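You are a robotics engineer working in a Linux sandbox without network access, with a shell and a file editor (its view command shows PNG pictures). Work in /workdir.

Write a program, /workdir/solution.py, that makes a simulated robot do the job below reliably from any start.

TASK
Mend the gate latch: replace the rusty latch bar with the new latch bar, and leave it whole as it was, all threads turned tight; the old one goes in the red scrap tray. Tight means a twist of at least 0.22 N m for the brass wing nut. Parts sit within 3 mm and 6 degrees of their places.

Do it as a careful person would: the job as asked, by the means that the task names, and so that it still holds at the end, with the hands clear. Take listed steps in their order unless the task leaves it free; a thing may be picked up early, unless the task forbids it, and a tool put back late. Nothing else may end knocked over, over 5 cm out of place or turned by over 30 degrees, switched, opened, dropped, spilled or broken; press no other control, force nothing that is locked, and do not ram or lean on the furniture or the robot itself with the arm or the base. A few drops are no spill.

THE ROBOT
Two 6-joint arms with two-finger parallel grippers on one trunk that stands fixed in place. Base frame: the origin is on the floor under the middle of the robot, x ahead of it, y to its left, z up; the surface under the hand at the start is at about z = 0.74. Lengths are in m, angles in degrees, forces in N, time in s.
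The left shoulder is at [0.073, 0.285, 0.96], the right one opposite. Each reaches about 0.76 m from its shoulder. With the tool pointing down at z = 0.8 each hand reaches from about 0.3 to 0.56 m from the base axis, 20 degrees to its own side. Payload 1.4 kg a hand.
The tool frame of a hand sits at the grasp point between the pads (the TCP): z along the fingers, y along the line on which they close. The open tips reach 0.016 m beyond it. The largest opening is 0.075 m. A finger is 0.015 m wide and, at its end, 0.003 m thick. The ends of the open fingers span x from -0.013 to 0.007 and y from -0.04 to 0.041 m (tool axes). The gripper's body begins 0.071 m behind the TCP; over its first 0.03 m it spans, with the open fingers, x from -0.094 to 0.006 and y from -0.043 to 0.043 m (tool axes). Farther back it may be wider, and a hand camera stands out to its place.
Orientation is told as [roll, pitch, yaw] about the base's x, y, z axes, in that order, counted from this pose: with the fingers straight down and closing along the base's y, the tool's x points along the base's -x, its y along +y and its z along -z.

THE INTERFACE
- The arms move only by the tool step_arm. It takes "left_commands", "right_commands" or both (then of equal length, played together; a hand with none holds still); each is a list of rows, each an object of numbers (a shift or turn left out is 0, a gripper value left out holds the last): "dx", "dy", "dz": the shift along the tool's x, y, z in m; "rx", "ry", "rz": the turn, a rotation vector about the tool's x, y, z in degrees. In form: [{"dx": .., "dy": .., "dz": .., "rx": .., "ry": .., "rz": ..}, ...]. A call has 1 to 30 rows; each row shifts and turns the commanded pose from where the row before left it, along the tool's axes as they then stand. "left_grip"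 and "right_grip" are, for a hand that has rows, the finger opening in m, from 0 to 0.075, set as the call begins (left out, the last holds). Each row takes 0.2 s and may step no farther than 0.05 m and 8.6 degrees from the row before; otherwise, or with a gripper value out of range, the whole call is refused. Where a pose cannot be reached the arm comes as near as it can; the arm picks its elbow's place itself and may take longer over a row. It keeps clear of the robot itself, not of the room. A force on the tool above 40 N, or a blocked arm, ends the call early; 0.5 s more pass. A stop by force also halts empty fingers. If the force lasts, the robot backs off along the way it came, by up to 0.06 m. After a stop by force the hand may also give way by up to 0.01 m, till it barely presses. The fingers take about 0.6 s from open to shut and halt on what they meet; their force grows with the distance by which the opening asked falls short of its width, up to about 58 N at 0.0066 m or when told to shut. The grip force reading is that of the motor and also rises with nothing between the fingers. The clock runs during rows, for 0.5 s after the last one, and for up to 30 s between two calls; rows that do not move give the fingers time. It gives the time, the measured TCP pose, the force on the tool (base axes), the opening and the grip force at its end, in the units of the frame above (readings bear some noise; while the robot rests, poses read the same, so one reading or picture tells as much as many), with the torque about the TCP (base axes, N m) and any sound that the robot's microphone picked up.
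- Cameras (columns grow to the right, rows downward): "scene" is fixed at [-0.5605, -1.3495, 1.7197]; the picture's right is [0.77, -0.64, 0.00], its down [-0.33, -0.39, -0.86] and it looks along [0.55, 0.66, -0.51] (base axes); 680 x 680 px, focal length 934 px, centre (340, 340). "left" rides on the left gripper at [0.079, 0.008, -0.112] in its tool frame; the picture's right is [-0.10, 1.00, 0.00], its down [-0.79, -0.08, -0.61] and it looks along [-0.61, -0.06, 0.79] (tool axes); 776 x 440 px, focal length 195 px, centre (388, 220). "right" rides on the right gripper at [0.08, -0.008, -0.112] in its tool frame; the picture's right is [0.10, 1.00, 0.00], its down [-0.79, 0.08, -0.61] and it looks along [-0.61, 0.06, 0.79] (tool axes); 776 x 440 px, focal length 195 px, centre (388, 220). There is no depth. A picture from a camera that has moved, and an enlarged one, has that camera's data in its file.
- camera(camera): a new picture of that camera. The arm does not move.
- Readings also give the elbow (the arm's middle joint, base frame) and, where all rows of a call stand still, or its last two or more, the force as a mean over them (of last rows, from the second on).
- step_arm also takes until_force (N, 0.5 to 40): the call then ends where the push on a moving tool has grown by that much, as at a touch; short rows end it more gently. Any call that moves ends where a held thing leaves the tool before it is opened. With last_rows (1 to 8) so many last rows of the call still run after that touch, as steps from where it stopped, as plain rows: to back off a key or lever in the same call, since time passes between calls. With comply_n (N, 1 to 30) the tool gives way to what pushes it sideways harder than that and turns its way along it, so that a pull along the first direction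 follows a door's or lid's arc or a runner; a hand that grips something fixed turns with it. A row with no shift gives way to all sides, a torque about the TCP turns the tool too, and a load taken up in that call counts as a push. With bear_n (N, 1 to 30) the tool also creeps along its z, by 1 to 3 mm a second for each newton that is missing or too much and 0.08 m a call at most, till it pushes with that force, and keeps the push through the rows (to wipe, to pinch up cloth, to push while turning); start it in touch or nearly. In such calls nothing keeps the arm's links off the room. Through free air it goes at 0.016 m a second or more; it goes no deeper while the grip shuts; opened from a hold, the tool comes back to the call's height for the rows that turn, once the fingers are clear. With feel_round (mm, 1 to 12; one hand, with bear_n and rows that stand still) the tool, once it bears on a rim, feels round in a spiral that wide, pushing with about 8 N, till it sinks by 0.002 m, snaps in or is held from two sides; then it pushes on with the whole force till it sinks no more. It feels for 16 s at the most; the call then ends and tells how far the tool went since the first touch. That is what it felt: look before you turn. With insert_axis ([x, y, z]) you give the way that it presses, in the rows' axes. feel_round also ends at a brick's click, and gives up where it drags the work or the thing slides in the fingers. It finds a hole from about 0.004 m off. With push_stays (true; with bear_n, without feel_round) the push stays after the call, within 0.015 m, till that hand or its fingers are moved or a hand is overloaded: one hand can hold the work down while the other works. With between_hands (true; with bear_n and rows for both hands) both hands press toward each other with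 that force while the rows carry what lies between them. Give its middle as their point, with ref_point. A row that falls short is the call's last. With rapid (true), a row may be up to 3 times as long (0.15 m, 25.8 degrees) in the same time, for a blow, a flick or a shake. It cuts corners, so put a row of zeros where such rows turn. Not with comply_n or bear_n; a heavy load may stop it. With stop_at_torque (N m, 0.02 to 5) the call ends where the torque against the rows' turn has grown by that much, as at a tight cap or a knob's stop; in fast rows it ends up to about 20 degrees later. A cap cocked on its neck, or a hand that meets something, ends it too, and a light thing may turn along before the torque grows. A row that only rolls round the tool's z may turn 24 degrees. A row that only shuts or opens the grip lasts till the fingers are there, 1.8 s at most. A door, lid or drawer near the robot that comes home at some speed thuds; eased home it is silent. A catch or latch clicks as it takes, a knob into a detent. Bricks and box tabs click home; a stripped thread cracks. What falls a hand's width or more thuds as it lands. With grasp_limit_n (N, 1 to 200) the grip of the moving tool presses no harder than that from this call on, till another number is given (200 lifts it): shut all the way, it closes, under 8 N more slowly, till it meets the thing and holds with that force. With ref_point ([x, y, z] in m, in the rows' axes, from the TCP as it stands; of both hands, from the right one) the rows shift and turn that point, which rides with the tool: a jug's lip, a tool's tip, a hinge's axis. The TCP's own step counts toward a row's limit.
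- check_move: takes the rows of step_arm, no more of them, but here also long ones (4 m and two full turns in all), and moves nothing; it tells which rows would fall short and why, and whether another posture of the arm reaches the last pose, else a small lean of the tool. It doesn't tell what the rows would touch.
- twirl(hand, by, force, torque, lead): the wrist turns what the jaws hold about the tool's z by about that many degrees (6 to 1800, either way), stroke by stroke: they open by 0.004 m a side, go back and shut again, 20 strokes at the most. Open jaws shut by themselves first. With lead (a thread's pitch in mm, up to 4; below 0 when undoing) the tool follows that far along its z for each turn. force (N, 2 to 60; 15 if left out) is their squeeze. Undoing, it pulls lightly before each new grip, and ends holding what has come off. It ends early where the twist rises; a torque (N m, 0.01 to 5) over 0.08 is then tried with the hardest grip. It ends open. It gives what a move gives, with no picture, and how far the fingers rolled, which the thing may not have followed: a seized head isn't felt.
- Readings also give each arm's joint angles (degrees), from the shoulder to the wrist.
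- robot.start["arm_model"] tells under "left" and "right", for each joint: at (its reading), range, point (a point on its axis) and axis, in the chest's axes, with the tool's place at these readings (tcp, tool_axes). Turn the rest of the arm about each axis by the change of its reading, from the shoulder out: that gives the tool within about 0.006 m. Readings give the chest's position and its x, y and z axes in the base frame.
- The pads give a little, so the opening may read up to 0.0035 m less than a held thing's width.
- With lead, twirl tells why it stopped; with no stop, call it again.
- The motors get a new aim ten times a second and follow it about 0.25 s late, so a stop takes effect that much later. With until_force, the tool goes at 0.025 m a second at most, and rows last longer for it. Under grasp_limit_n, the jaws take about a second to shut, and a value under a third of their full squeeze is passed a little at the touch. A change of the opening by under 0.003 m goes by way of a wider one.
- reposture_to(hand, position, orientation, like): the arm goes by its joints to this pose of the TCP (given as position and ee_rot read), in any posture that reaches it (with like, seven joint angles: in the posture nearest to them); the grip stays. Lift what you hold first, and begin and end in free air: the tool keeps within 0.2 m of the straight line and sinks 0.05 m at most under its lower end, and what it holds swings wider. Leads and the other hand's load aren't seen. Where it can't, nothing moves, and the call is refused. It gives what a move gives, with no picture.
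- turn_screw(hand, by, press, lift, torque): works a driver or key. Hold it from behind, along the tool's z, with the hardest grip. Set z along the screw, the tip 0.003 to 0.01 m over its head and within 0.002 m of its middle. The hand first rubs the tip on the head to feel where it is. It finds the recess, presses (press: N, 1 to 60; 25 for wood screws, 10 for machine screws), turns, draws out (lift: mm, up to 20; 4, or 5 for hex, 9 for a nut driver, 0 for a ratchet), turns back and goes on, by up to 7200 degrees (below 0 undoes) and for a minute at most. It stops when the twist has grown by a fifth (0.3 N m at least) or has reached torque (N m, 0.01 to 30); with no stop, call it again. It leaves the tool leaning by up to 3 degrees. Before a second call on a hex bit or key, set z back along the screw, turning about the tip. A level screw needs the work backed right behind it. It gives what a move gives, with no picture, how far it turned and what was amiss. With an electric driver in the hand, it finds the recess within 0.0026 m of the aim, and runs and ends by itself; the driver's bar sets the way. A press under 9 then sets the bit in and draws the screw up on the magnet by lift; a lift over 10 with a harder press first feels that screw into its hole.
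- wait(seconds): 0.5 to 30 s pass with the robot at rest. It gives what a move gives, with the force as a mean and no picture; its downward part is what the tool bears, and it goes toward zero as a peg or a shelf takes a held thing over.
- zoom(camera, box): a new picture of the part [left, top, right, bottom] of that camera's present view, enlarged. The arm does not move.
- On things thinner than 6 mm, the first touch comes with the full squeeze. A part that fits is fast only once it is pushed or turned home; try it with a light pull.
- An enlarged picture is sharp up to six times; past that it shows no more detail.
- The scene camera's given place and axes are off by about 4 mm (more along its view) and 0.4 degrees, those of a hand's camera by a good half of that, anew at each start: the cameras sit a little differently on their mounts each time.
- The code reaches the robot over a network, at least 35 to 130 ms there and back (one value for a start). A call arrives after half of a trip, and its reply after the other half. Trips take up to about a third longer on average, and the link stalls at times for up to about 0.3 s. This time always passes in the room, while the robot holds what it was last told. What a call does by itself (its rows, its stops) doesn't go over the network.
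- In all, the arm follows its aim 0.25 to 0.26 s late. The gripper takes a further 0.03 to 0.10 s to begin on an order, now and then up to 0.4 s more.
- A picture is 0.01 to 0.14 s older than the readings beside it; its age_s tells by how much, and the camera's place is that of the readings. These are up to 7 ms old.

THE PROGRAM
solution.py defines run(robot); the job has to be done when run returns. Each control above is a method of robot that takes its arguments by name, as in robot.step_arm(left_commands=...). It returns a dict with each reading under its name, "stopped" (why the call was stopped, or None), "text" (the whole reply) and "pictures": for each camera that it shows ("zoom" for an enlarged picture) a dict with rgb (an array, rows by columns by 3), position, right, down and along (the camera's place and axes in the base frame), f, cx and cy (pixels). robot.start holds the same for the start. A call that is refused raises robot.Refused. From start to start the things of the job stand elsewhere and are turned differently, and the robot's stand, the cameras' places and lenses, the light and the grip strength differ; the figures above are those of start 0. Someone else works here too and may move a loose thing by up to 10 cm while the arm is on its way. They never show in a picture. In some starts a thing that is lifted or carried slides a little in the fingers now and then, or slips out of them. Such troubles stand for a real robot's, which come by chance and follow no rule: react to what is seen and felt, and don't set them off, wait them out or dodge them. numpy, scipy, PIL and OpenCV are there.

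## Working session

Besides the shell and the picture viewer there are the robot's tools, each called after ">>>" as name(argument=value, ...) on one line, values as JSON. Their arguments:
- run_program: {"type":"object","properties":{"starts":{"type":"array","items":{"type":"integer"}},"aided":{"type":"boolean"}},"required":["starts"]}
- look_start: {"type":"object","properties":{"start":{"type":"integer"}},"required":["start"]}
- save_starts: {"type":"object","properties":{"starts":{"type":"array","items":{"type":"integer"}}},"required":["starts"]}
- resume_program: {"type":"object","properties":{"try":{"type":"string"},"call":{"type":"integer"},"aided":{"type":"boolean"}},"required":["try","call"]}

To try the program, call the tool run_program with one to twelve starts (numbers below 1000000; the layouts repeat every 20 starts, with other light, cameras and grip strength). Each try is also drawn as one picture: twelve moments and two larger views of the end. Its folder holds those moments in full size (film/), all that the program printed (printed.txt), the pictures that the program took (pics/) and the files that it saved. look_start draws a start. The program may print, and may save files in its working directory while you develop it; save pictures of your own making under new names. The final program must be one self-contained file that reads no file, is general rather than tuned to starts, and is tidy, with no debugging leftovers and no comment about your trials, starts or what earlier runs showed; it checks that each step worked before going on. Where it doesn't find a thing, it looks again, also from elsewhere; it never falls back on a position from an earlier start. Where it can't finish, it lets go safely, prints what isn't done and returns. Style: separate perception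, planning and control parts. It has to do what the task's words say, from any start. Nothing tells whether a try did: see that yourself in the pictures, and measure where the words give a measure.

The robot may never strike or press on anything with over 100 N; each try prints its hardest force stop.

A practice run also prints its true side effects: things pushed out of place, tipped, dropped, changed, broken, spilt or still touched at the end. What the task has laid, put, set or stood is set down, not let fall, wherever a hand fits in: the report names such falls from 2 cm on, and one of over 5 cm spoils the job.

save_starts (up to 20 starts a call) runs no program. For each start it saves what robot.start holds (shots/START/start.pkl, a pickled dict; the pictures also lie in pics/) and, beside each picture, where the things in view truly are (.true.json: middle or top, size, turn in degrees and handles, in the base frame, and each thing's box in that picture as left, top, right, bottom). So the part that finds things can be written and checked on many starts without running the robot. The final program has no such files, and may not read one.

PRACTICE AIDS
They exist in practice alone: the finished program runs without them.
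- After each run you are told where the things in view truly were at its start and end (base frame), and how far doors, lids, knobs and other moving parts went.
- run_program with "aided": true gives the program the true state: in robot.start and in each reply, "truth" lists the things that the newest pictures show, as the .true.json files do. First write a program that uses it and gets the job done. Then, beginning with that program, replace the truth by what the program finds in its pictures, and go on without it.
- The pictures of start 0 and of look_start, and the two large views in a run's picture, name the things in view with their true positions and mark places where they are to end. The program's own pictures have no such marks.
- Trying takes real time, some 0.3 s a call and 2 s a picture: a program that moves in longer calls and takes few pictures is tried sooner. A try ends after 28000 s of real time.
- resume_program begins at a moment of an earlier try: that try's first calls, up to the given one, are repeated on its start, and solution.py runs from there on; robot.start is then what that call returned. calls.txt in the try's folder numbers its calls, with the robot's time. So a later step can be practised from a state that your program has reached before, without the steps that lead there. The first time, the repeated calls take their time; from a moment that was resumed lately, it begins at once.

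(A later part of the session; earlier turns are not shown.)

```bash
cd /workdir; cat src/f_plan.py src/g_arm.py
```

```text
# ======================================================================================
# Planning
# ======================================================================================


class Trouble(Exception):
    """A step did not work."""


def hand_angles(pose):
    """Roll, lean and yaw of a tool pose."""
    (xx, _, _), (yx, _, _), (zx, zy, zz) = np.moveaxis(pose @ FINGERS_DOWN, (-2, -1), (0, 1))[:3, :3]
    return np.stack([np.arctan2(zy, zz), np.arctan2(-zx, np.hypot(xx, yx)),
                     np.arctan2(yx, xx)], axis=-1) / DEG


def hand_pose(position, angles):
    rotation = Rotation.from_euler("xyz", angles, degrees=True).as_matrix()
    return frame(rotation, position) @ FINGERS_DOWN


def interpolate(poses, stride=0.03, swing=6.5):
    """Evenly spaced tool poses after the first; a level load stays level between them."""
    path = []
    for start, end in zip(poses, poses[1:]):
        way, angles = end[:3, 3] - start[:3, 3], hand_angles(start)
        change = hand_angles(end) - angles
        count = int(max(np.linalg.norm(way) / stride, np.linalg.norm(change) / swing)) + 1
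        path += [hand_pose(start[:3, 3] + share * way, angles + share * change)
                 for share in np.arange(1, count + 1) / count]
    return path


def crowding(room):
    """The cost of having less than ample room."""
    return 12 * np.maximum(0.0, 1 - room) ** 2


def awkwardness(poses):
    """The cost of having the hand turned and tilted."""
    angles = hand_angles(poses)
    cost = np.sum((angles / (25, 28, 130)) ** 2, axis=-1)
    return np.where(poses[..., 2, 2] < -0.3, cost, np.inf)


def cheapest(plans):
    return min(plans, key=lambda plan: plan.cost, default=None)


@dataclass
class Transfer:
    """How one arm takes a part and where it puts it."""

    arm: "Arm"
    grasp: Grasp
    target: np.ndarray
    cost: float


@dataclass
class Turning:
    """How one arm works a nut: by strokes of period degrees, between two yaws over the seat."""

    arm: "Arm"
    lean: float
    low: float
    high: float
    period: float
    cost: float


class Planner:
    """Chooses arms, grasps and ways that keep clear of the room and of the robot itself."""

    RESTS = {"left": hand_pose((0.26, 0.32, 0.95), (0, 0, 0)),
             "right": hand_pose((0.24, -0.52, 0.95), (0, 0, -45))}
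    LOOKOUTS = [hand_pose((0.28, y, 0.955), (0, 0, yaw))
                for y, yaw in ((-0.15, 0), (-0.35, 25), (0.0, -25))]
    GUARDED_SHELF = (-1, -0.432, 0.793), (0.1336, 0.432, 0.854)
    GUARD = 28 * MM
    HOVER = 32 * MM
    LEAST_ROOM = -0.15
    ROUND_THE_WINGS = 46 * MM

    def __init__(self, scene, arms):
        self.scene, self.arms = scene, arms
        self.active = arms["right"]

    def room(self, arm, poses, opening, part=None, in_hand=None):
        """For each tool pose, the room that is left: 1 is ample and 0 is a touch.

        The fingers may touch part; with in_hand it is carried and has to keep clear as well."""
        poses, scene, kinematics = np.array(poses), self.scene, arm.kinematics
        joints, reached = arm.solve(poses)
        readings = joints - scene.calibration.offset(arm.side)
        low, high = kinematics.limits
        centres, radii = kinematics.balls(joints, opening)
        read_centres, _ = kinematics.balls(readings, opening)
        upper_arm = np.linspace(*np.moveaxis(kinematics.chain(joints)[1][:, 1:3], 1, 0), 12, axis=1)
        shares = [np.where(reached, 1.0, -1.0),
                  np.minimum(readings - low, high - readings) / (8 * DEG),
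                  (165 - np.abs(hand_angles(poses)[:, 2])) / 5,
                  (box_distance(read_centres, *self.GUARDED_SHELF) - radii - self.GUARD) / 0.01,
                  (np.linalg.norm(upper_arm - centres[:, :1], axis=2) - 0.07) / 0.02]
        centres = apply(scene.calibration.stand(arm.side), centres)
        fine = on_both_fingers(poses, [(6, 1, 16), (-6, 1, 16), (5, 5, 3), (-18, 2, 3), (5, 8, -11),
                                       (-30, 2, -11), (-38, 3, -34), (-100, 25, -64)], opening)
        fine = np.concatenate([fine, centres[:, :1] - (0, 0, 0.035)], axis=1)
        shares.append((fine[..., 2] - TABLE + 3 * MM) / (3 * MM))
        if in_hand is not None:
            load = apply(poses @ in_hand, part.kind.solid.extremes)
            fine, centres = (np.concatenate([points, load], axis=1) for points in (fine, centres))
            radii = np.r_[radii, np.zeros(load.shape[1])]
        shares.append((box_distance(centres, SHELF.low, SHELF.high) - radii) / 0.012)
        shares += self._room_round(arm, centres, radii)
        for solid, pose in scene.bodies(part):
            local = apply(inverse(pose), fine)
            gaps = box_distance(local, solid.low, solid.high)
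            near = gaps < 3 * MM
            if near.any():
                gaps[near] = solid.distance(local[near])
                shares.append((gaps + MM) / (3 * MM))
        room = np.min([share.reshape(len(poses), -1).min(axis=1) for share in shares], axis=0)
        return np.clip(room, -2, 1)

    def _room_round(self, arm, centres, radii):
        """The room that balls have to the resting arm, the leaflet and the wall behind it."""
        other, = (each for each in self.arms.values() if each is not arm)
        rest, _ = other.kinematics.solve(self.RESTS[other.side][None])
        joints = other.kinematics.chain(rest[0])[1]
        spine = np.r_[np.linspace(joints[:3], joints[1:4], 6).reshape(-1, 3),
                      other.kinematics.balls(rest, 0.0)[0][0]]
        gaps = np.linalg.norm(centres[..., None, :] - spine, axis=-1).min(axis=-1)
        shares = [(gaps - radii - 0.055) / 0.025]
        leaflet = self.scene.leaflet.pose
        if leaflet is not None:
            face = leaflet @ shift(y=-55 * MM) @ turn(x=-13.6)
            gaps = box_distance(apply(inverse(face), centres), (-0.21, 0, -1), (0.21, 1, 0.306))
            wall = leaflet[0, 3] + 0.075
            shares += [(gaps - radii) / 0.022, (wall - centres[..., 0] - radii) / 0.01]
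        return shares

    def _dislike(self, arm):
        return 0.5 * (arm is not self.active)

    def route(self, arm, start, goal, opening, part=None, in_hand=None):
        """Waypoints up, across and down, as low and as straight as there is room, and that room.

        A load that lies partly under the robot's shelf is first drawn out from there."""
        def lifted(pose, level):
            lowest = apply(pose, [(0, 0, FINGERTIP)])[:, 2]
            if in_hand is not None:
                lowest = np.r_[lowest, apply(pose @ in_hand, part.kind.solid.extremes)[:, 2]]
            return raised(pose, max(0.0, level - lowest.min()))

        def room_along(way):
            poses = np.array(interpolate(way, 0.012, 6))
            return self.room(arm, np.r_[poses, raised(poses, -8 * MM)], opening, part, in_hand).min()

        def worth_of(sidestep):
            aside = shift(*sidestep) @ start
            poses = interpolate([start, aside, raised(aside, 0.08)], 0.008)
            return self.room(arm, poses, opening, part, in_hand).min() - 4 * np.hypot(*sidestep)

        way_out = []
        if in_hand is not None and (start @ in_hand)[2, 3] < TABLE + 0.025:
            start = lifted(start, TABLE + 0.012)
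            if worth_of((0, 0)) < 0.8:
                sidesteps = itertools.product(np.arange(6) * 0.02, np.arange(-3, 3) * 0.02)
                way_out = [start, shift(*max(sidesteps, key=worth_of)) @ start]
                start = way_out[-1]
        detours = [None] + sorted(itertools.product((-0.06, -0.03, 0, 0.03, 0.06),
                                                    (-0.12, 0, 0.12), (0.5, 0.15, 0.85)),
                                  key=lambda detour: np.hypot(*detour[:2]))
        ends = [lifted(pose, TABLE + 0.1) for pose in (start, goal)]
        enough = min(0.95, self.room(arm, ends, opening, part, in_hand).min() - 0.15)
        best = None, -np.inf
        for detour, level in itertools.product(detours, TABLE + np.array([0.078, 0.1, 0.14])):
            way = [lifted(start, level), lifted(goal, level)]
            if detour:
                angles = hand_angles(np.array(way))
                way.insert(1, hand_pose((way[0] + way[1])[:3, 3] / 2 + (*detour[:2], 0),
                                        angles[0] + detour[2] * (angles[1] - angles[0])))
            best = max(best, (way_out + way, room_along(way)), key=lambda entry: entry[1])
            if best[1] >= enough:
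                break
        return best

    def vantage(self, point, arms=None, yaw=0.0, height=0.9):
        """An arm, and a pose from which it overlooks a point; without room, it stays."""
        choices = []
        changes = np.array(list(itertools.product(np.arange(-8, 5) * 0.025, np.arange(-3, 4) * 0.05,
                                                  (0, -12, -24), {0.0, -yaw})))
        for arm in arms or self.arms.values():
            poses = [hand_pose((point[0] + x, point[1] + y, height), (0, lean, yaw + twist))
                     for x, y, lean, twist in changes]
            off_aim = changes - np.outer(changes[:, 2], (0.003, 0, 0, 0))
            costs = (np.sum((off_aim / (0.08, 0.12, 30, 60)) ** 2, axis=1) + self._dislike(arm)
                     + 3 * crowding(self.room(arm, poses, 0.075)))
            choices.append((costs.min(), arm, poses[costs.argmin()]))
        cost, arm, pose = min(choices, key=lambda choice: choice[0])
        return arm, pose if cost < 3 * crowding(0.0) else arm.aim

    def turning(self, nut):
        """The best way to work a nut on its stud."""
        seat, plans = self.scene.seat(nut), []
        yaws = np.arange(-160, 161, 4) - yaw_of(seat)
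        for arm, lean in itertools.product(self.arms.values(), LEANS):
            poses = np.array([seat @ nut_grasp(yaw, lean).pose for yaw in yaws])
            room = np.minimum(*(self.room(arm, raised(poses, height), self.ROUND_THE_WINGS, nut)
                                for height in (0.0, 12 * MM)))
            for period, extra in ((180, 0.0), (90, 2.5)):
                count = period // 4 + 3
                for first in range(len(yaws) - count):
                    window = slice(first, first + count)
                    middle = yaws[window].mean() + yaw_of(seat)
                    cost = (crowding(room[window].min()) + self._dislike(arm) + extra
                            + (lean / 20) ** 2 + (middle / 150) ** 2)
                    if room[window].min() > self.LEAST_ROOM:
                        plans.append(Turning(arm, lean, *yaws[window][[0, -1]], period, cost))
        return cheapest(plans)

    def transfer(self, part, targets, arms=None, grasps=None):
        """The best way to bring a part to one of some targets, each given with a cost."""
        plans = [plan for arm in arms or self.arms.values()
                 for plan in self._transfers(arm, part, targets, grasps or part.kind.grasps)]
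        plans = sorted(plans, key=lambda plan: plan.cost)[:8]
        for count, plan in enumerate(plans, 1):
            tool = plan.grasp.pose
            _, room = self.route(plan.arm, part.pose @ tool, plan.target @ tool, plan.grasp.width,
                                 part, inverse(tool))
            plan.cost += 0.5 * crowding(room)
            if room > 0.6:
                return cheapest(plans[:count])
        return cheapest(plans)

    def _transfers(self, arm, part, targets, grasps):
        """Ways for one arm that have room at both ends; the most promising are tried first."""
        if not targets:
            return []
        tools = np.array([grasp.pose for grasp in grasps])
        goals, extras = (np.array(column) for column in zip(*targets))
        taking = self._dislike(arm) + np.array([grasp.dislike for grasp in grasps])
        if arm.held is not part:
            taking += awkwardness(part.pose @ tools)
            taking += self._handling(arm, part, part.pose @ tools, grasps, beside=None)
        passing = apply(goals, part.kind.solid.extremes)
        passing[..., 2] = SHELF.low[2]
        extras = extras + crowding(box_distance(passing, SHELF.low, SHELF.high).min(axis=1) / 0.012)
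        least = taking + extras[:, None] + awkwardness(goals[:, None] @ tools)
        order, plans = np.argsort(least, axis=None)[:min(1500, np.isfinite(least).sum())], []
        for first in range(0, len(order), 100):
            where, how = np.unravel_index(order[first:first + 100], least.shape)
            if plans and cheapest(plans).cost <= least[where[0], how[0]]:
                break
            chosen = [grasps[index] for index in how]
            costs = self._handling(arm, part, goals[where] @ tools[how], chosen, beside=part)
            plans += [Transfer(arm, grasp, goal, cost) for grasp, goal, cost
                      in zip(chosen, goals[where], costs + least[where, how]) if cost < np.inf]
        return plans

    def _handling(self, arm, part, poses, grasps, beside):
        """The cost of gripping a part at some tool poses, and of coming or going with open hand.

        The open fingers have to keep clear of everything but beside."""
        shut, opened = np.transpose([(grasp.width, grasp.opening) for grasp in grasps])
        room = np.min([self.room(arm, poses, shut, part)]
                      + [self.room(arm, raised(poses, height), opened, beside)
                         for height in np.linspace(0, self.HOVER, 4)], axis=0)
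        return np.where(room > self.LEAST_ROOM, crowding(room), np.inf)

    def spots(self, part):
        """Where a part may be laid aside: on the board's wood or, a bar, on the table beside it."""
        if part.kind is STRAP:
            spots = [(146, 0, 0), (146, 0, 180), *itertools.product((-110, -40), (-48, 48), (-90, 90))]
        elif part.kind in (NUT, ROSETTE):
            yaws = range(0, 360, 30) if part.kind is NUT else (0,)
            spots = itertools.product((-140, -75, -10), (-48, 48), yaws)
        else:
            x, y = self.scene.tray.pose[0, 3], self.scene.board.pose[1, 3]
            return [planar(x + ahead, y - aside, TABLE, yaw) @ shift(-0.1) for ahead in (-0.04, 0.01)
                    for aside in (0.22, 0.28, 0.34) for yaw in range(0, 360, 30)]
        return [self.scene.board.pose @ planar(x * MM, y * MM, WOOD, yaw) for x, y, yaw in spots]

    def lies_aside(self, part):
        return tilt_of(part.pose) < 20 and min(apart(s, part.pose) for s in self.spots(part)) < 0.012

    def free_spots(self, part):
        """The spots where nothing else lies, the nearer to the part's seat the better."""
        scene, outline = self.scene, part.kind.solid.extremes
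        taken = np.concatenate([apply(other.pose, other.kind.solid.extremes)
                                for other in scene.parts if other is not part])
        taken = taken[taken[:, 2] < TABLE + WOOD + 6 * MM]
        return [(spot, 2 * apart(spot, scene.seat(part))) for spot in self.spots(part)
                if np.linalg.norm(apply(spot, outline)[:, None] - taken, axis=2).min(initial=1) > 0.02
                and scene.clearance(part, raised(spot, 6 * MM)) > 3 * MM]

    def tray_spots(self, bar):
        """Poses for a bar lengthwise on the tray's floor."""
        places = itertools.product((0.0, -0.009, 0.009), (0.0, -0.015, 0.015), (0, 180))
        return [(self.scene.tray.pose @ planar(x, y, TRAY_FLOOR, yaw)
                 @ shift(-bar.kind.solid.middle[0]), 30 * np.hypot(x, y)) for x, y, yaw in places]

    def righting_spots(self, part):
        """Poses for a part that lies on its side: upright, or so nearly that it tips upright.

        Failing that it is laid on its side again, with its top toward the robot."""
        targets, rolls = [], (0, 15, -15, 30, -30, 90, -90)
        for (spot, cost), roll in itertools.product(self.free_spots(part), rolls):
            pose = spot @ turn(x=roll)
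            pose = raised(pose, spot[2, 3] - apply(pose, part.kind.solid.points)[:, 2].min())
            cost += abs(roll) / 20 if abs(roll) < 45 else 16 + 2 * pose[0, 2]
            targets.append((pose, cost))
        return targets

    def relay_spots(self, part, onward):
        """Some free spots that a part can be brought to, from which onward() finds a transfer."""
        actual, spots, targets = part.pose, self.free_spots(part), []
        if self.transfer(part, spots):
            for part.pose, cost in spots[::1 + 4 * (len(spots) > 24)]:
                if plan := onward():
                    targets.append((part.pose, cost + 0.3 * plan.cost))
        part.pose = actual
        return targets
# ======================================================================================
# Control
# ======================================================================================


class Arm:
    """One arm, driven in true poses: it makes up for its readings' errors and its friction."""

    FRICTION = np.array([0.2, 0.6, 0.38, 0.22, 0.17, 0.22]) * DEG
    STIFFNESS = np.array([80.0, 80.0, 80.0, 10.0, 10.0, 10.0])
    PLAY = 0.15 * DEG
    ROW = ("dx", "dy", "dz", "rx", "ry", "rz")

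    def __init__(self, robot, side, calibration):
        self.robot, self.side, self.calibration = robot, side, calibration
        start = robot.start
        chest = frame(orthonormal(np.transpose(start["chest axes"])), start["chest position"])
        self.kinematics = Kinematics(start["arm_model"][side], chest)
        self._read(start)
        self.given_mount = inverse(self.read_pose) @ View(start["pictures"][side]).read_pose
        self.commanded = self.read_pose
        self.play, self.drive, self.sag = np.zeros(6), np.zeros(6), np.zeros(6)
        self.aim = self.pose
        self.held, self.in_hand, self.width = None, None, 0.0
        calibration.anchor(self)

    def _read(self, reply):
        def reading(name):
            return np.array(reply[f"{self.side}_{name}"], float)

        self.read_pose = hand_pose(reading("position"), reading("ee_rot"))
        listed = reading("joint angles")[Kinematics.JOINTS] * DEG
        self.joints, _ = self.kinematics.solve(self.read_pose, listed)
        self.opening = float(reading("opening"))
        self.force, self.torque = reading("wrist_force"), reading("ft_torque")

    @property
    def true_joints(self):
        return self.joints + self.calibration.joint_error(self.side, self.joints, self.play)

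    @property
    def pose(self):
        return self.calibration.stand(self.side) @ self.kinematics.chain(self.true_joints)[0]

    @property
    def hold(self):
        """The grasp in which the held part now is."""
        return Grasp(inverse(self.in_hand), self.width)

    @property
    def lag(self):
        """How far the hand is above its aim."""
        return self.pose[2, 3] - self.aim[2, 3]

    def solve(self, poses, joints=None):
        """True joint angles for true poses, and whether these are reached."""
        return self.kinematics.solve(inverse(self.calibration.stand(self.side)) @ poses, joints)

    def take_on(self, part):
        self.held, self.in_hand, self.width = part, inverse(self.pose) @ part.pose, self.opening

    def give_up(self):
        self.held, self.in_hand = None, None

    def _to_readings(self, true_joints, play):
        rough = true_joints - self.calibration.joint_error(self.side, true_joints, play)
        return true_joints - self.calibration.joint_error(self.side, rough, play)

    def _lead(self, joints):
        """How far the joints' aims have to lie beyond them, for friction and the load."""
        weight = self.held.kind.weight if self.held else 0.0
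        lifting = weight * self.kinematics.forward(joints)[1][:, 2] / self.STIFFNESS
        return self.sag + lifting + self.FRICTION * self.drive

    def _send(self, poses, grip=None):
        """Play commanded poses as one call."""
        rows, commanded = [], self.commanded
        for pose in poses:
            step = to_vector(inverse(commanded) @ pose)
            rows.append(np.r_[step[:3].round(4), (step[3:] / DEG).round(2)])
            commanded = commanded @ from_vector(rows[-1] * [1, 1, 1, DEG, DEG, DEG])
        call = {f"{self.side}_commands": [dict(zip(self.ROW, row.tolist())) for row in rows]}
        if np.any(np.linalg.norm(np.reshape(rows, (-1, 2, 3)), axis=2) > (0.049, 8.5)):
            call["rapid"] = True
        if grip is not None:
            call[f"{self.side}_grip"] = float(grip)
        try:
            before, reply = self.joints, self.robot.step_arm(**call)
        except self.robot.Refused as refusal:
            self.aim = self.pose
            raise Trouble(f"the {self.side} arm refused to move: {refusal}") from refusal
        self._read(reply)
        self.commanded = commanded
        self.play = np.clip(self.play + (self.joints - before) / self.PLAY, -1, 1)
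        if self.held:
            self.held.pose = self.pose @ self.in_hand
        short = reply["stopped"] or "out of reach" in reply["text"]
        if short:
            self.commanded, self.aim = self.read_pose, self.pose
        if self.held and (self.opening < 0.3 * self.width or "left the tool" in reply["text"]):
            name, self.aim = self.held.name, self.pose
            self.give_up()
            raise Trouble(f"the {name} has slipped out of the fingers")
        if short:
            raise Trouble(f"the {self.side} arm fell short: {reply['stopped'] or 'out of reach'}")

    def follow(self, poses, grip=None):
        """Run through true poses, one a row."""
        path, reached = self.solve(np.array([self.aim] + poses))
        if not reached.all():
            raise Trouble(f"the {self.side} arm cannot reach that far")
        play, commands = self.play, []
        for step, joints in zip(np.diff(path, axis=0), path[1:]):
            play = np.clip(play + step / self.PLAY, -1, 1)
            self.drive = np.clip(self.drive + step / self.PLAY, -1, 1)
            commands.append(self._to_readings(joints, play) + self._lead(joints))
        self.aim, commanded = poses[-1], self.kinematics.chain(np.array(commands))[0]
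        for first in range(0, len(commanded), 30):
            self._send(commanded[first:first + 30], grip)
        if len(poses) > 3:
            self.play = play

    def move(self, goals, grip=None, stride=0.03, swing=7.0):
        """Go along straight lines through free air, and learn how the joints sag."""
        self.follow(interpolate([self.aim] + goals, stride, swing), grip)
        aims, _ = self.kinematics.solve(self.commanded, self.joints)
        self.sag += 0.15 * np.clip(aims - self.joints - self._lead(self.joints), -DEG, DEG)

    def settle(self, goal, tolerance, points=((0.0, 0.0, 0.0),), tries=5):
        """Nudge the joints against their friction till some points of the tool are at goal."""
        def miss():
            gaps = (apply(goal, points) - apply(self.pose, points)) * [1, 1, 0.6]
            return np.linalg.norm(gaps, axis=1).max()

        target, _ = self.solve(goal, self.true_joints)
        self.aim, urge, last = goal, np.zeros(6), np.zeros(6)
        for _ in range(tries):
            if miss() < tolerance:
                break
            error = np.clip(target - self.true_joints, -2 * DEG, 2 * DEG)
            urge = np.clip(urge + 0.6 * error * (last != 0), -DEG, DEG)
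            self.drive, last = np.tanh(error / self.PLAY), error
            aims = self.joints + error + urge + self._lead(self.joints)
            self._send([self.kinematics.chain(aims)[0]])
        return miss()

    def grip(self, opening):
        self._send([self.commanded], opening)
```

```bash
cd /workdir; cat src/h_job.py
```

```text
class Worker:
    """Looking, taking and putting, with one arm at a time."""

    WIDE_OPEN = 0.075

    def __init__(self, robot):
        self.scene = Scene(robot)
        self.arms = {side: Arm(robot, side, self.scene.calibration) for side in Calibration.SIDES}
        self.planner = Planner(self.scene, self.arms)
        self.resting = set()
        self.lost = {self.scene.board}

    def travel(self, arm, goal, grip=None):
        """Bring a hand to a pose by a free way, after the other has made room."""
        for other in self.arms.values():
            if other is not arm:
                self.rest(other)
        self.resting.discard(arm)
        self.planner.active = arm
        self._go(arm, goal, grip)

    def rest(self, arm):
        if arm not in self.resting:
            self._go(arm, Planner.RESTS[arm.side])
            self.resting.add(arm)

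    def _go(self, arm, goal, grip=None):
        change, way = difference(goal, arm.aim), []
        if np.linalg.norm(change[:2]) > 0.012 or np.linalg.norm(change[3:]) > 8 * DEG:
            opening = grip or arm.opening
            way, _ = self.planner.route(arm, arm.aim, goal, opening, arm.held, arm.in_hand)
        if arm.held:
            arm.move(way + [goal], stride=0.015, swing=6)
        else:
            arm.move(way + [goal], grip, stride=0.035, swing=12)

    def look(self, arm, wide=False):
        """A picture, by which the arm is corrected if it is over the board."""
        scene = self.scene
        view = scene.picture(arm, wide)
        offset = np.abs(apply(inverse(scene.board.pose), arm.pose[:3, 3])[:2])
        if np.all(offset < (0.2, 0.13)) and not scene.align(arm, view):
            if np.all(offset < (0.15, 0.055)):
                self.lost.add(scene.board)
                raise Trouble("the latch board is not where it was")
        return view

    def overlook(self, point, arms=None, yaw=0.0, height=0.9):
        arm, pose = self.planner.vantage(point, arms, yaw, height)
        self.travel(arm, pose, self.WIDE_OPEN)
        return arm

    def find_board(self):
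        """Look from high up for the board, and for the leaflet that stands behind it."""
        scene, arm, best = self.scene, self.arms["right"], 0.65
        for lookout in [None] * (scene.board.pose is None) + Planner.LOOKOUTS:
            if lookout is not None:
                self.travel(arm, lookout, self.WIDE_OPEN)
            view = scene.picture(arm, wide=True)
            if (scene.board not in self.lost or scene.glimpse_board(view)) and scene.align(arm, view):
                self.lost.discard(scene.board)
                behind = shift(0.2) @ scene.board.pose
                best = max(best, scene.seek(view, scene.leaflet, behind, 0.2, best))
                if best > Scene.SURE:
                    break
        if scene.board in self.lost:
            raise Trouble("the latch board is nowhere to be seen")

    def find(self, thing):
        """Search for a thing where it was, from several sides, and then all over the table."""
        scene, best = self.scene, 0.0
        if thing is scene.board:
            return self.find_board()
        near = [] if thing.pose is None else [(thing.middle, yaw) for yaw in (0, 70, -70)]
        anywhere = [(scene.board.middle + (x, y, 0), 0)
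                    for x in (0, 0.12, -0.1) for y in (0, -0.3, 0.27, -0.15, 0.14)]
        for count, (point, yaw) in enumerate(near + anywhere, 1):
            arm = self.overlook(point, yaw=yaw)
            for wide in (False, True):
                view, least = self.look(arm, wide), max(best, Scene.LIKELY)
                best = max(best, scene.seek(view, thing, shift(*point), 0.15 + 0.15 * wide, least))
                if best > Scene.SURE or (best and wide and count >= len(near)):
                    return self.lost.discard(thing)
        raise Trouble(f"the {thing.name} is nowhere to be seen")

    def hover(self, arm, part, grasp, opening):
        """Go over a part and measure it. Tells whether it lies much as it was thought to."""
        thought = part.pose
        self.travel(arm, raised(thought @ grasp.pose, Planner.HOVER), opening)
        if not self.scene.measure(self.look(arm), part):
            raise Trouble(f"the {part.name} is not where it was")
        return apart(thought, part.pose, part.kind.solid.extremes) < 3 * part.kind.coarseness * MM

    def close_in(self, arm, part, grasp):
        """Lower the open fingers round a part that has just been measured, and shut them."""
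        goal = part.pose @ grasp.pose
        arm.move([raised(goal, 22 * MM), goal], stride=0.008)
        if arm.lag > 5 * MM or not self.scene.measure(self.look(arm), part, spread(1.5, 1, 1, 2)):
            raise Trouble(f"the {part.name} is not between the fingers")
        arm.settle(part.pose @ grasp.pose, 1.0 * MM, tries=3)
        self.shut(arm, part, grasp)

    def shut(self, arm, part, grasp):
        arm.grip(0.0)
        if not max(1 * MM, grasp.width - 4.5 * MM) < arm.opening < grasp.width + 2.5 * MM:
            raise Trouble(f"the fingers have not got the {part.name}")

    def grab(self, part, targets, arms=None, grasps=None):
        """Grip a part so that it can go to one of the targets(part), and return the plan.

        Where no one grasp serves, the part is first moved to a better place."""
        def onward():
            return self.planner.transfer(part, targets(part), arms, grasps)

        for _ in range(5):
            plan = direct = onward()
            if not direct:
                relays = self.planner.relay_spots(part, onward)
                plan = self.planner.transfer(part, relays)
            if not plan:
                raise Trouble(f"no arm has room to take the {part.name}")
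            if self.hover(plan.arm, part, plan.grasp, plan.grasp.opening):
                self.close_in(plan.arm, part, plan.grasp)
                plan.arm.take_on(part)
                if direct:
                    return plan
                self.lift(plan.arm)
                self.put(plan.arm, relays)
        raise Trouble(f"the {part.name} does not stay put")

    def lift(self, arm):
        """Raise the held part, straight off the studs if it is among them."""
        part = arm.held
        lowest = apply(part.pose, part.kind.solid.extremes)[:, 2].min() - TABLE
        top = raised(arm.aim, 12 * MM + max(0.0, STUD_TOP - lowest) * (lowest > WOOD + 5 * MM))
        for goal in interpolate([arm.aim, top], 0.02):
            arm.follow(interpolate([arm.aim, goal], 0.005))
            if arm.lag < -8 * MM:
                raise Trouble(f"the {part.name} is caught")
        self.check_hold(arm)

    def check_hold(self, arm):
        """Measure how the held part sits in the fingers."""
        part, view = arm.held, self.look(arm)
        if not any(self.scene.measure(view, part, sigma, arm.pose @ arm.in_hand)
                   for sigma in (spread(1.5, 1.5, 2, 2), spread(4, 4, 6, 5), spread(6, 6, 15, 8))):
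            raise Trouble(f"the {part.name} has shifted in the fingers")
        arm.in_hand = inverse(arm.pose) @ part.pose

    def bring(self, arm, targets, height):
        """Carry the held part to so high over the best of some targets, and return that."""
        plan = self.planner.transfer(arm.held, targets, [arm], [arm.hold])
        if not plan:
            raise Trouble(f"there is no room to put the {arm.held.name} down")
        self.travel(arm, raised(plan.target @ arm.hold.pose, height))
        return plan.target

    def press_down(self, arm, goal, farthest=16):
        """Lower the hand to goal, and on till what it holds bears on something."""
        for depth in np.arange(3, farthest, 2) * MM:
            arm.follow(interpolate([arm.aim, raised(goal, -depth)], 0.003))
            if arm.lag > 2.2 * MM:
                return
        raise Trouble(f"the {arm.held.name} has not touched down")

    def let_go(self, arm, opening=None):
        """Open the fingers where they are and draw them up."""
        arm.give_up()
        arm.follow([arm.pose])
        arm.grip(opening or min(self.WIDE_OPEN, arm.opening + 12 * MM))
        arm.move([raised(arm.aim, np.clip(0.9 - arm.aim[2, 3], 0, Planner.HOVER))], stride=0.01)

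    def put(self, arm, targets):
        """Set the held part down at the best of some targets, and see how it lies."""
        part, target = arm.held, self.bring(arm, targets, 12 * MM)
        with contextlib.suppress(Trouble):
            self.check_hold(arm)
        self.press_down(arm, target @ arm.hold.pose)
        self.let_go(arm)
        view = self.look(arm)
        if not (self.scene.measure(view, part) or self.scene.seek(view, part, shift(*part.middle), 0.05)):
            raise Trouble(f"the {part.name} does not lie where it was put")

    def move_part(self, part, targets):
        arm = self.grab(part, targets).arm
        self.lift(arm)
        self.put(arm, targets(part))

    def over_seat(self, arm, height, yaw=0.0, aside=(0.0, 0.0)):
        """The tool's pose that has the held part so high over its seat."""
        return self.scene.seat(arm.held) @ planar(*aside, height, yaw) @ arm.hold.pose

    def need_room(self, arm, poses):
        if self.planner.room(arm, poses, arm.opening, arm.held).min() < -0.2:
            raise Trouble(f"the {arm.held.name} sits too far askew in the fingers")

    def thread_on(self, arm, sink, yaw=0.0):
        """Bring the held part's holes onto their studs, till it has sunk so far below their tops."""
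        part, scene = arm.held, self.scene
        mouth, holes = STUD_TOP - part.seat[2, 3], np.array(part.kind.holes) * MM
        self.need_room(arm, [self.over_seat(arm, mouth + 10 * MM, yaw)])
        self.travel(arm, self.over_seat(arm, mouth + 10 * MM, yaw))
        self.check_hold(arm)
        for aside in np.r_[np.zeros((2, 2)), circle(0.9 * MM, count=4), circle(1.6 * MM, count=5)]:
            way = [self.over_seat(arm, mouth + height * MM, yaw, aside) for height in (4, 2)]
            self.need_room(arm, way)
            arm.move(way, stride=0.004)
            self.check_hold(arm)
            above, *down = (self.over_seat(arm, mouth + height * MM, yaw, aside)
                            for height in (1.5, 0, -1, -2, -3.5, -5))
            arm.settle(above, 0.5 * MM, apply(arm.in_hand, holes))
            arm.follow(down)
            self.check_hold(arm)
            if scene.on_stud(part) and apply(scene.from_seat(part), holes)[:, 2].max() < mouth - sink:
                return
        raise Trouble(f"the {part.name} does not go onto its stud")

    def recover(self):
        """Set down whatever a hand still holds, let go and back off."""
        for arm in set(self.arms.values()) - self.resting:
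            with contextlib.suppress(Trouble):
                if arm.held and not self.scene.on_stud(arm.held):
                    self.put(arm, self.planner.free_spots(arm.held))
                    continue
            with contextlib.suppress(Trouble):
                if arm.held:
                    self.press_down(arm, arm.aim, farthest=200)
            with contextlib.suppress(Trouble):
                self.let_go(arm)
```

```bash
cd /workdir; cat src/i_job.py; cat dev.py; cat sn.py; cat tr.sh mk.sh par.sh p2.sh
```

```text
class NutWorker(Worker):
    """Undoing and tightening wing nuts, stroke by stroke."""

    FREE_HEIGHT = TABLE + STUD_TOP - 3 * MM
    TWIST = 0.38
    TWIST_AT_A_SLIP = 0.27
    TWIST_PER_DEGREE = 0.021
    MOST_TURNS = 10

    def __init__(self, robot):
        super().__init__(robot)
        self.tight = set()

    def plan_turning(self, nut):
        plan = self.planner.turning(nut)
        if not plan:
            raise Trouble(f"no arm has room to turn the {nut.name}")
        return plan

    def regrip(self, nut, plan, undoing):
        """The grasp on a nut that leaves the longest stroke, and the hand's yaw for it."""
        wings = yaw_of(self.scene.from_seat(nut))
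        if undoing:
            yaw = plan.low + (wings + 90 - plan.low) % plan.period
        else:
            yaw = plan.high - (plan.high - wings - 90) % plan.period
        return nut_grasp(yaw - wings, plan.lean), yaw

    def swing(self, nut, plan, yaws, heights, grip=None):
        """Turn the hand round a nut's stud between two yaws and two heights over the seat."""
        steps = np.linspace(*np.transpose([yaws, heights]), int(abs(yaws[1] - yaws[0]) / 15) + 2)
        plan.arm.follow([raised(self.scene.seat(nut), height) @ nut_grasp(yaw, plan.lean).pose
                         for yaw, height in steps[1:]], grip)

    def stroke(self, nut, plan, start, end, press=0.0):
        """Turn the gripped nut along its thread."""
        rise, height = PITCH * (end - start) / 360, self.scene.from_seat(nut)[2, 3] - press
        self.swing(nut, plan, (start, end), (height, height + rise))
        nut.pose = nut.pose @ planar(0, 0, rise, end - start)

    def centre_on_stud(self, nut, height):
        nut.pose = self.scene.seat(nut) @ planar(0, 0, height, yaw_of(self.scene.from_seat(nut)))

    def measure_on_stud(self, arm, nut):
        """Measure a nut on its stud and return its height over the seat."""
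        scene, view = self.scene, self.look(arm)
        expected = scene.from_seat(nut)[2, 3]
        if not scene.measure(view, nut, spread(0.7, 1, 1.5, 8)):
            raise Trouble(f"the {nut.name} is not as it was left")
        self.centre_on_stud(nut, (expected + scene.from_seat(nut)[2, 3]) / 2)
        return scene.from_seat(nut)[2, 3]

    def grip_on_stud(self, nut, plan, undoing):
        """Come down on a nut that is on its stud and grip it. Returns the hand's yaw."""
        grasp, yaw = self.regrip(nut, plan, undoing)
        before = yaw_of(nut.pose)
        if not self.hover(plan.arm, nut, grasp, Planner.ROUND_THE_WINGS):
            raise Trouble(f"the {nut.name} has moved")
        self.close_in(plan.arm, nut, grasp)
        self.centre_on_stud(nut, self.scene.from_seat(nut)[2, 3])
        return yaw + wrap(yaw_of(nut.pose) - before)

    def grip_anew(self, nut, plan, yaw, undoing):
        """Open, swing back and grip the nut again. Returns the hand's yaw."""
        arm, height = plan.arm, self.scene.from_seat(nut)[2, 3]
        self.swing(nut, plan, (yaw, yaw), (height, height), Planner.ROUND_THE_WINGS)
        grasp, start = self.regrip(nut, plan, undoing)
        self.swing(nut, plan, (yaw, start), (height, height))
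        before = yaw_of(nut.pose)
        self.measure_on_stud(arm, nut)
        change = wrap(yaw_of(nut.pose) - before)
        if abs(change) > 2:
            arm.move([nut.pose @ grasp.pose])
        arm.settle(nut.pose @ grasp.pose, 1.5 * MM, tries=2)
        self.shut(arm, nut, grasp)
        return start + change

    def comes_off(self, arm, nut):
        """Pull lightly on a gripped nut near the top of its stud. If it follows, keep it."""
        aim, before, resting = arm.aim, arm.pose[2, 3], nut.pose
        arm.take_on(nut)
        arm.follow([raised(aim, before - aim[2, 3] + lift * MM) for lift in (2.5, 5)])
        if arm.pose[2, 3] - before > 2.8 * MM:
            return True
        arm.follow([aim])
        arm.give_up()
        nut.pose = resting
        return False

    def unscrew(self, nut):
        """Undo a nut and lay it aside."""
        plan = self.plan_turning(nut)
        arm, yaw = plan.arm, self.grip_on_stud(nut, plan, undoing=True)
        self.tight.discard(nut)
        for _ in range(self.MOST_TURNS * 360 // plan.period):
            self.stroke(nut, plan, yaw, plan.high)
            if nut.pose[2, 3] > self.FREE_HEIGHT and self.comes_off(arm, nut):
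                self.lift(arm)
                return self.put(arm, self.planner.free_spots(nut))
            yaw = self.grip_anew(nut, plan, plan.high, undoing=True)
        raise Trouble(f"the {nut.name} does not come off")

    def fetch(self, nut, plan):
        """Pick a nut up in a grasp that serves for turning it."""
        def on_its_stud(_):
            return [(self.scene.seat(nut) @ planar(0, 0, 12 * MM, plan.high - yaw), 0.0) for yaw in yaws]

        yaws = range(0, 360, 90)
        self.grab(nut, on_its_stud, [plan.arm], [nut_grasp(yaw, plan.lean) for yaw in yaws])
        self.lift(plan.arm)

    def start_thread(self, nut, plan):
        """Turn the held nut onto its stud, pressing lightly, till it holds against a pull."""
        arm, scene, span = plan.arm, self.scene, plan.high - plan.low - 4
        for _ in range(3):
            yaw = plan.low + span - hand_angles(arm.hold.pose)[2]
            self.thread_on(arm, 0.5 * MM, yaw)
            height = scene.from_seat(nut)[2, 3]
            way = [self.over_seat(arm, height - 3 * MM - PITCH * angle / 360, yaw - angle)
                   for angle in np.linspace(0, span, int(span / 8) + 2)]
            self.need_room(arm, way)
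            arm.follow(way)
            if not self.comes_off(arm, nut):
                return self.centre_on_stud(nut, height - PITCH * span / 360)
        raise Trouble(f"the {nut.name} does not catch its thread")

    def turn_home(self, nut, plan, yaw, drags):
        """One stroke, in short steps once the nut is nearly down. Tells whether it got tight.

        drags collects what the wrist reads while the nut runs free."""
        twists = [0.15]
        while yaw > plan.low + 1:
            free_run = (self.scene.from_seat(nut)[2, 3] - 0.8 * MM) / PITCH * 360
            angle = max(free_run, (self.TWIST + 0.08 - max(twists[-1], 0.0)) / self.TWIST_PER_DEGREE)
            start, yaw = yaw, max(plan.low, yaw - angle)
            self.stroke(nut, plan, start, yaw, press=1 * MM)
            if free_run > 360:
                drags.append(plan.arm.torque[2])
                continue
            twists.append(plan.arm.torque[2] - max(0.05, np.median(drags)))
            if twists[-1] > self.TWIST or min(twists[-3:]) > self.TWIST_AT_A_SLIP:
                return True
        return False

    def screw_tight(self, nut):
        """Put a nut on and turn it till the twist is well over what counts as tight."""
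        plan, drags = self.plan_turning(nut), [0.1]
        arm, yaw = plan.arm, None
        if self.scene.on_stud(nut):
            yaw = self.grip_on_stud(nut, plan, undoing=False)
            self.comes_off(arm, nut)
        else:
            self.fetch(nut, plan)
        if arm.held:
            self.start_thread(nut, plan)
            yaw = self.grip_anew(nut, plan, plan.low, undoing=False)
        for _ in range(self.MOST_TURNS * 360 // plan.period):
            if self.turn_home(nut, plan, yaw, drags):
                self.tight.add(nut)
                self.let_go(arm, Planner.ROUND_THE_WINGS)
                if self.measure_on_stud(arm, nut) > 2 * MM:
                    self.unscrew(nut)
                return
            yaw = self.grip_anew(nut, plan, plan.low, undoing=False)
        raise Trouble(f"the {nut.name} does not get tight")


class Mender(NutWorker):
    """The job: it always does next what the places of the parts show to be missing."""

    ATTEMPTS = 7
    SEARCHES = 3

    def __init__(self, robot):
        super().__init__(robot)
        self.surveyed, self.unchecked = False, set()

    def survey(self, board):
        """Let each arm learn its errors from several views of the board, and look round."""
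        scene = self.scene
        for side, thing, end in (("left", scene.tray, -0.12), ("right", scene.new_bar, 0.1)):
            arm = self.arms[side]
            for yaw, height, share in ((0, 0.92, 1), (60, 0.87, 0.6), (-60, 0.87, 0.8), (0, 0.95, 1)):
                self.overlook(apply(board.pose, (end * share, 0, 0)), [arm], yaw, height)
                self.look(arm)
            view = self.look(arm, wide=True)
            if scene.leaflet.pose is not None:
                scene.seek(view, scene.leaflet, scene.leaflet.pose, 0.04, Scene.SURE)
            if scene.seek(view, thing, arm.pose, 0.4) < Scene.SURE:
                self.lost.add(thing)
        self.surveyed = True

    def set_upright(self, part):
        self.move_part(part, self.planner.righting_spots)

    def lay_aside(self, part):
        self.move_part(part, self.planner.free_spots)

    def scrap(self, bar):
        """Lay the bar in the tray, which is looked for before the bar is taken and on arrival."""
        scene, spots = self.scene, self.planner.tray_spots
        self.find(scene.tray)
        if scene.in_tray(bar):
            return
        arm = self.grab(bar, spots).arm
        self.lift(arm)
        self.bring(arm, spots(bar), 45 * MM)
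        self.check_hold(arm)
        if not scene.seek(self.look(arm, wide=True), scene.tray, scene.tray.pose, 0.15, 0.6):
            raise Trouble("the scrap tray is not where it was")
        self.bring(arm, spots(bar), 40 * MM)
        self.put(arm, spots(bar))

    def fit(self, part):
        """Lay a part over its studs and down on its seat, or straighten it there."""
        def seats(_):
            return [(scene.seat(part) @ turn(z=yaw), 2.0 * bool(yaw))
                    for yaw in range(0, 360, part.kind.symmetry)]

        scene, symmetry = self.scene, part.kind.symmetry
        plan = self.grab(part, seats)
        arm, yaw = plan.arm, yaw_of(inverse(scene.seat(part)) @ plan.target)
        part.pose = part.pose @ turn(z=-symmetry * round(yaw / symmetry))
        arm.take_on(part)
        if not scene.on_stud(part) or apart(part.pose, scene.seat(part), part.kind.solid.extremes) > 0.025:
            self.lift(arm)
            self.thread_on(arm, 2 * MM)
        arm.follow(interpolate([arm.aim, self.over_seat(arm, 1.5 * MM)], 0.003))
        self.check_hold(arm)
        self.press_down(arm, self.over_seat(arm, 0.0))
        self.let_go(arm)
        self.unchecked |= {part, scene.new_bar}
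        if not scene.measure(self.look(arm), part):
            raise Trouble(f"the {part.name} does not lie where it was put")

    def fasten(self, nut):
        self.unchecked |= {nut, self.scene.new_bar, self.scene.rosette, self.scene.strap}
        self.screw_tight(nut)

    def inspect(self, part):
        """Measure a fitted part once more."""
        arm = self.overlook(part.middle, height=0.865)
        self.unchecked.discard(part)
        if not self.scene.measure(self.look(arm), part):
            raise Trouble(f"the {part.name} is not as it was left")

    def steps(self):
        """What is still to be done, in its order."""
        scene = self.scene
        fittings = [scene.new_bar, scene.rosette, scene.strap]
        yield from ((self.find, thing) for thing in [scene.board, scene.tray] + scene.parts
                    if thing in self.lost)
        if not self.surveyed:
            yield self.survey, scene.board
        scrapped = scene.in_tray(scene.rusty_bar)
        yield from ((self.set_upright, part) for part in scene.parts[scrapped:]
                    if tilt_of(part.pose) > 45)
        if not scrapped:
            for part in scene.nuts + [scene.strap, scene.rosette]:
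                if part.kind is NUT and scene.on_stud(part):
                    yield self.unscrew, part
                if not self.planner.lies_aside(part):
                    yield self.lay_aside, part
            yield self.scrap, scene.rusty_bar
        if not self.tight:
            yield from ((self.fit, part) for part in fittings if not scene.seated(part))
            if scene.new_bar in self.unchecked:
                yield self.inspect, scene.new_bar
        yield from ((self.fasten, nut) for nut in scene.nuts if nut not in self.tight)
        yield from ((self.inspect, part) for part in fittings if part in self.unchecked)

    def shortcomings(self):
        scene = self.scene
        if not self.surveyed or scene.tray.pose is None or scene.new_bar.pose is None:
            return ["the job is not begun"]
        return (["the rusty bar is not in the scrap tray"] * (not scene.in_tray(scene.rusty_bar))
                + [f"the {part.name} is not in its place" for part in scene.parts[1:]
                   if part in self.lost or not scene.seated(part)]
                + [f"the {nut.name} is not tight" for nut in scene.nuts if nut not in self.tight])

    def attempt(self, action, thing):
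        """Do one step. If it fails, free the hands and have its thing looked for again."""
        try:
            action(thing)
        except Trouble as trouble:
            print(f"Setback: {trouble}.")
            self.recover()
            self.lost.add(thing)

    def mend(self):
        for arm in self.arms.values():
            self.scene.calibrate_mount(arm)
        attempts = collections.Counter()
        while step := next(self.steps(), None):
            action, thing = step
            attempts[step] += 1
            if attempts[step] > (self.SEARCHES if action == self.find else self.ATTEMPTS):
                break
            self.attempt(action, thing)
            if thing not in self.lost:
                attempts[self.find, thing] = 0
        for arm in self.arms.values():
            with contextlib.suppress(Trouble):
                self.rest(arm)
        missing = self.shortcomings()
        print(f"Not done: {'; '.join(missing)}." if missing else "The gate latch is mended.")


def run(robot):
    Mender(robot).mend()
import pickle as _pk, time as _time, traceback as _tb
np.set_printoptions(suppress=True, linewidth=170, precision=1)
U = np.array([1e3] * 3 + [1 / DEG] * 3)
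_local = __import__('os').path.exists('mk.sh')
_out = open('/tmp/trace.txt' if _local else 'trace.txt', 'w')
class Spy:
    me = None
    def __init__(s, robot):
        s.r, s.start, s.Refused, s.log, s.n, s.clock, s.pics = robot, robot.start, robot.Refused, [], 0, 0, 0
        Spy.me = s; s.last = robot.start; s.notes = []; s.snaps = []
    def __getattr__(s, name):
        def call(**kw):
            o = getattr(s.r, name)(**kw); s.n += 1; s.last = o; s.pics += name in ('zoom', 'camera')
            s.clock = o.get('clock', s.clock)
            s.log.append((name, kw, {k: v for k, v in o.items() if k != 'pictures'}))
            if name in ('step_arm', 'twirl', 'wait'):
                ex = [l for l in o['text'].split('\n') if l and not l.startswith(('left_', 'right_', 'chest', 'clock', 'left joints', 'right joints'))]
                if ex: say('!!', ex); s.notes.append(f'[{s.n}] !!' + ex[0][:50])
            return o
        return call
def say(*a):
    s = Spy.me
    print(f'[{s.n} {s.clock:.0f}s]' if s else '', *a, file=_out, flush=True)
def note(*a):
    say(*a)
    if Spy.me: Spy.me.notes.append(f'[{Spy.me.n}] ' + ' '.join(map(str, a)))
def hook(cls, name, after=None, before=None):
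    f = getattr(cls, name)
    def g(*a, **k):
        if before: before(*a, **k)
        r = f(*a, **k)
        if after: after(r, *a, **k)
        return r
    setattr(cls, name, g)
TN = {'rusty bar': 'rusty latch bar', 'new bar': 'new latch bar', 'rosette': 'iron rosette', 'strap': 'guide strap', 'scrap tray': 'red scrap tray', 'leaflet': 'gate latch leaflet', 'latch board': 'latch board'}
def terr(sc, th):
    T = Spy.me.last.get('truth') if Spy.me else None
    if not T or th.pose is None: return ''
    c = th.middle
    ts = [t for t in T if t['name'] == TN.get(th.name, 'brass wing nut') and 'centre' in t]
    if not ts: return ''
    t = min(ts, key=lambda t: np.linalg.norm(c - t['centre']))
    return f"err{(c - t['centre']) * 1e3} yaw{wrap(yaw_of(th.pose) - t.get('yaw', 0), 90):.1f} tilt{t.get('tilt')}"
def rel(sc, th):
    if th.pose is None: return None
    p = sc.from_seat(th) if th.seat is not None else th.pose
    return np.r_[p[:3, 3] * 1e3, tilt_of(p), yaw_of(p)]
_last = []
hook(Scene, '_judge', lambda r, *a, **k: _last.append((round(r.support, 2), r.count)))
def _snap(tag):
    def f(sc, view, th, *a, **k):
        s = Spy.me
        if s: s.snaps.append(dict(tag=tag, n=s.n, pic=s.pics, name=th.name, pose=view.pose, blinds=[b[1] for b in view.blinds], white=view.white, things={t.name: t.pose for t in sc.parts + [sc.board, sc.tray, sc.leaflet]}, args=a, truth=s.last.get('truth')))
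    return f
def _m(tag):
    def f(r, sc, view, th, *a, **k):
        say(' ', tag, th.name, round(r, 2) if tag == 'seek' else r, sorted(_last)[::-1][:3], rel(sc, th), terr(sc, th)); _last.clear()
        if Spy.me and Spy.me.snaps: Spy.me.snaps[-1].update(ok=r, after=th.pose)
    return f
for _n in ('measure', 'seek'): hook(Scene, _n, _m(_n), _snap(_n))
_upd = []
hook(Calibration, 'update', lambda r, c, p, fit, **k: _upd.append(f'{fit.support:.2f}/{fit.count}/{r}'))
def _al(r, sc, arm, view):
    say('  align', arm.side, r, _upd, rel(sc, sc.board), terr(sc, sc.board)); _upd.clear()
hook(Scene, 'align', _al)
hook(Arm, '_send', lambda r, a, poses, grip=None, **k: say('   arm', a.side[0], len(poses), 'at', np.r_[a.pose[:3, 3] * 1e3, hand_angles(a.pose)], 'off', difference(a.pose, a.aim) * U, f'o{a.opening * 1e3:.1f}', 'F', a.force, f'T{a.torque[2]:.2f}'))
for _n in ('recover', 'start_thread', 'grab', 'put', 'thread_on', 'press_down', 'let_go', 'lift', 'bring'):
    hook(Mender, _n, before=lambda s, *a, _n=_n, **k: say('--', _n, *[getattr(x, 'name', getattr(x, 'side', '')) for x in a]))
hook(Mender, 'attempt', before=lambda s, a, t: say('==', a.__name__, t.name))
hook(Mender, 'comes_off', lambda r, *a: say('  comes_off', r))
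hook(Planner, 'turning', lambda r, *a, **k: say('  turning', *((r.arm.side, r.lean, r.period, f'{r.low:.0f} {r.high:.0f} c{r.cost:.1f}') if r else [None])))
hook(Planner, 'transfer', lambda r, s, part, *a, **k: say('  transfer', *((r.arm.side, hand_angles(part.pose @ r.grasp.pose), hand_angles(r.target @ r.grasp.pose), f'c{r.cost:.1f}') if r else [None])))
hook(Trouble, '__init__', before=lambda s, *a: say('TROUBLE', *a))
def go(m):
    m.mend()
def run(robot):
    spy = Spy(robot); t0 = _time.process_time()
    if not _local: _pk.dump(robot.start, open('start.pkl', 'wb'))
    try:
        go(Mender(spy))
    except Exception:
        print(_tb.format_exc()[-700:])
    if not _local:
        _pk.dump(spy.log, open('log.pkl', 'wb')); _pk.dump(spy.snaps, open('snaps.pkl', 'wb'))
    print(' '.join(spy.notes)[-300:]); print(f'calls {spy.n} pics {spy.pics} clock {spy.clock} cpu {_time.process_time() - t0:.0f}')
import glob,pickle,sys,time
from solution import *
from util import load,stack,hs
np.set_printoptions(suppress=True, linewidth=200, precision=1)
def snaps(run):
    d=glob.glob('runs/'+run)[0]; pics=[p for p in sorted(glob.glob(d+'/pics/*.png'),key=lambda p:int(p.split('/')[-1].split('_')[0])) if '/000_' not in p]
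    L=pickle.load(open(d+'/snaps.pkl','rb'))
    for s in L: s['file']=pics[s['pic']-1]
    return L
_st=pickle.load(open('shots/0/start.pkl','rb'))
def restore(s):
    class R: start=_st
    sc=Scene(R); T={t.name:t for t in sc.parts+[sc.board,sc.tray,sc.leaflet]}
    for n,p in s['things'].items(): T[n].pose=p
    v=View(load(s['file']),s['white']); v.pose=s['pose']; v.blinds=list(zip([FINGERS[-1],FINGERS[1],PALM],s['blinds'],[.8*MM,.8*MM,0]))
    return sc,v,T[s['name']]
def draw(v,items,box=None,k=1):
    im=cv2.resize((255*(v.rgb/255)**.75).astype(np.uint8),None,fx=k,fy=k,interpolation=cv2.INTER_CUBIC); tc=inverse(v.pose); 
    for (so,p),c in zip(items,[(0,255,0),(255,0,255),(0,255,255),(255,255,0)]*9):
        q=apply(tc@p,so.points[so.visible_edges(inverse(tc@p)[:3,3])]); px=(v.project(q)+.5)*k
        for u,w in px[v.shows(q)].astype(int): cv2.circle(im,(int(u),int(w)),1 if k>1 else 0,c,-1)
    if box is not None:
        c=((v.project(apply(tc,box[0]))+.5)*k).astype(int); r=box[1]*k; im=np.pad(im,((r,r),(r,r),(0,0))); c=np.clip(c,0,np.array(im.shape[1::-1])-2*r); im=im[c[1]:c[1]+2*r,c[0]:c[0]+2*r]
    return im
def picat(run,n):
    d='runs/'+run; log=pickle.load(open(d+'/log.pkl','rb')); k=sum(l[0] in('zoom','camera') for l in log[:n])
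    return [p for p in sorted(glob.glob(d+'/pics/*.png'),key=lambda p:int(p.split('/')[-1].split('_')[0])) if '/000_' not in p][k-1]
def troubles(run,what=''):
    return [int(l.split()[0][1:]) for l in open(f'runs/{run}/trace.txt') if 'TROUBLE' in l and what in l]
def grid(ims,cols,w=520,out='/workdir/pics/m.png'):
    ims=[cv2.resize(i,(w,int(w*i.shape[0]/i.shape[1])),interpolation=cv2.INTER_AREA) for i in ims]; stack([hs(ims[i:i+cols]) for i in range(0,len(ims),cols)],out)
from util import truth
def trueboard(s):
    import json
    T=truth(s); c=np.array(T['latch board']['centre']); d=np.array(T['guide strap']['centre'])-T['iron rosette']['centre']
    return planar(c[0],c[1],TABLE,np.degrees(np.arctan2(d[1],d[0])))
# tr.sh RUN_START FROM TO [grep-v]
awk -v a=$2 -v b=$3 '{n=substr($1,2)+0} n>=a && n<=b' runs/$1/trace.txt | grep -vE "${4:-^$}" | tr -s ' ' | sed 's/\[ /[/g; s/ \]/]/g'
cd /workdir; (for f in src/*.py "$@"; do cat $f; echo; echo; done) > solution.py; python3 -c "import solution"
export OMP_NUM_THREADS=1 OPENBLAS_NUM_THREADS=1; python3 $1 0 1 2 3 4 5 6 7 8 9 > /tmp/a 2>&1 & python3 $1 10 11 12 13 14 15 16 17 18 19 >/tmp/b 2>&1; wait; cat /tmp/a /tmp/b
# p2.sh "script args" items... : split items over two processes
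export OMP_NUM_THREADS=1 OPENBLAS_NUM_THREADS=1; c=$1; shift; A=""; B=""; i=0; for x in "$@"; do if [ $((i%2)) = 0 ]; then A="$A $x"; else B="$B $x"; fi; i=$((i+1)); done
python3 $c $A > /tmp/a 2>&1 & python3 $c $B > /tmp/b 2>&1; wait; cat /tmp/a /tmp/b
```

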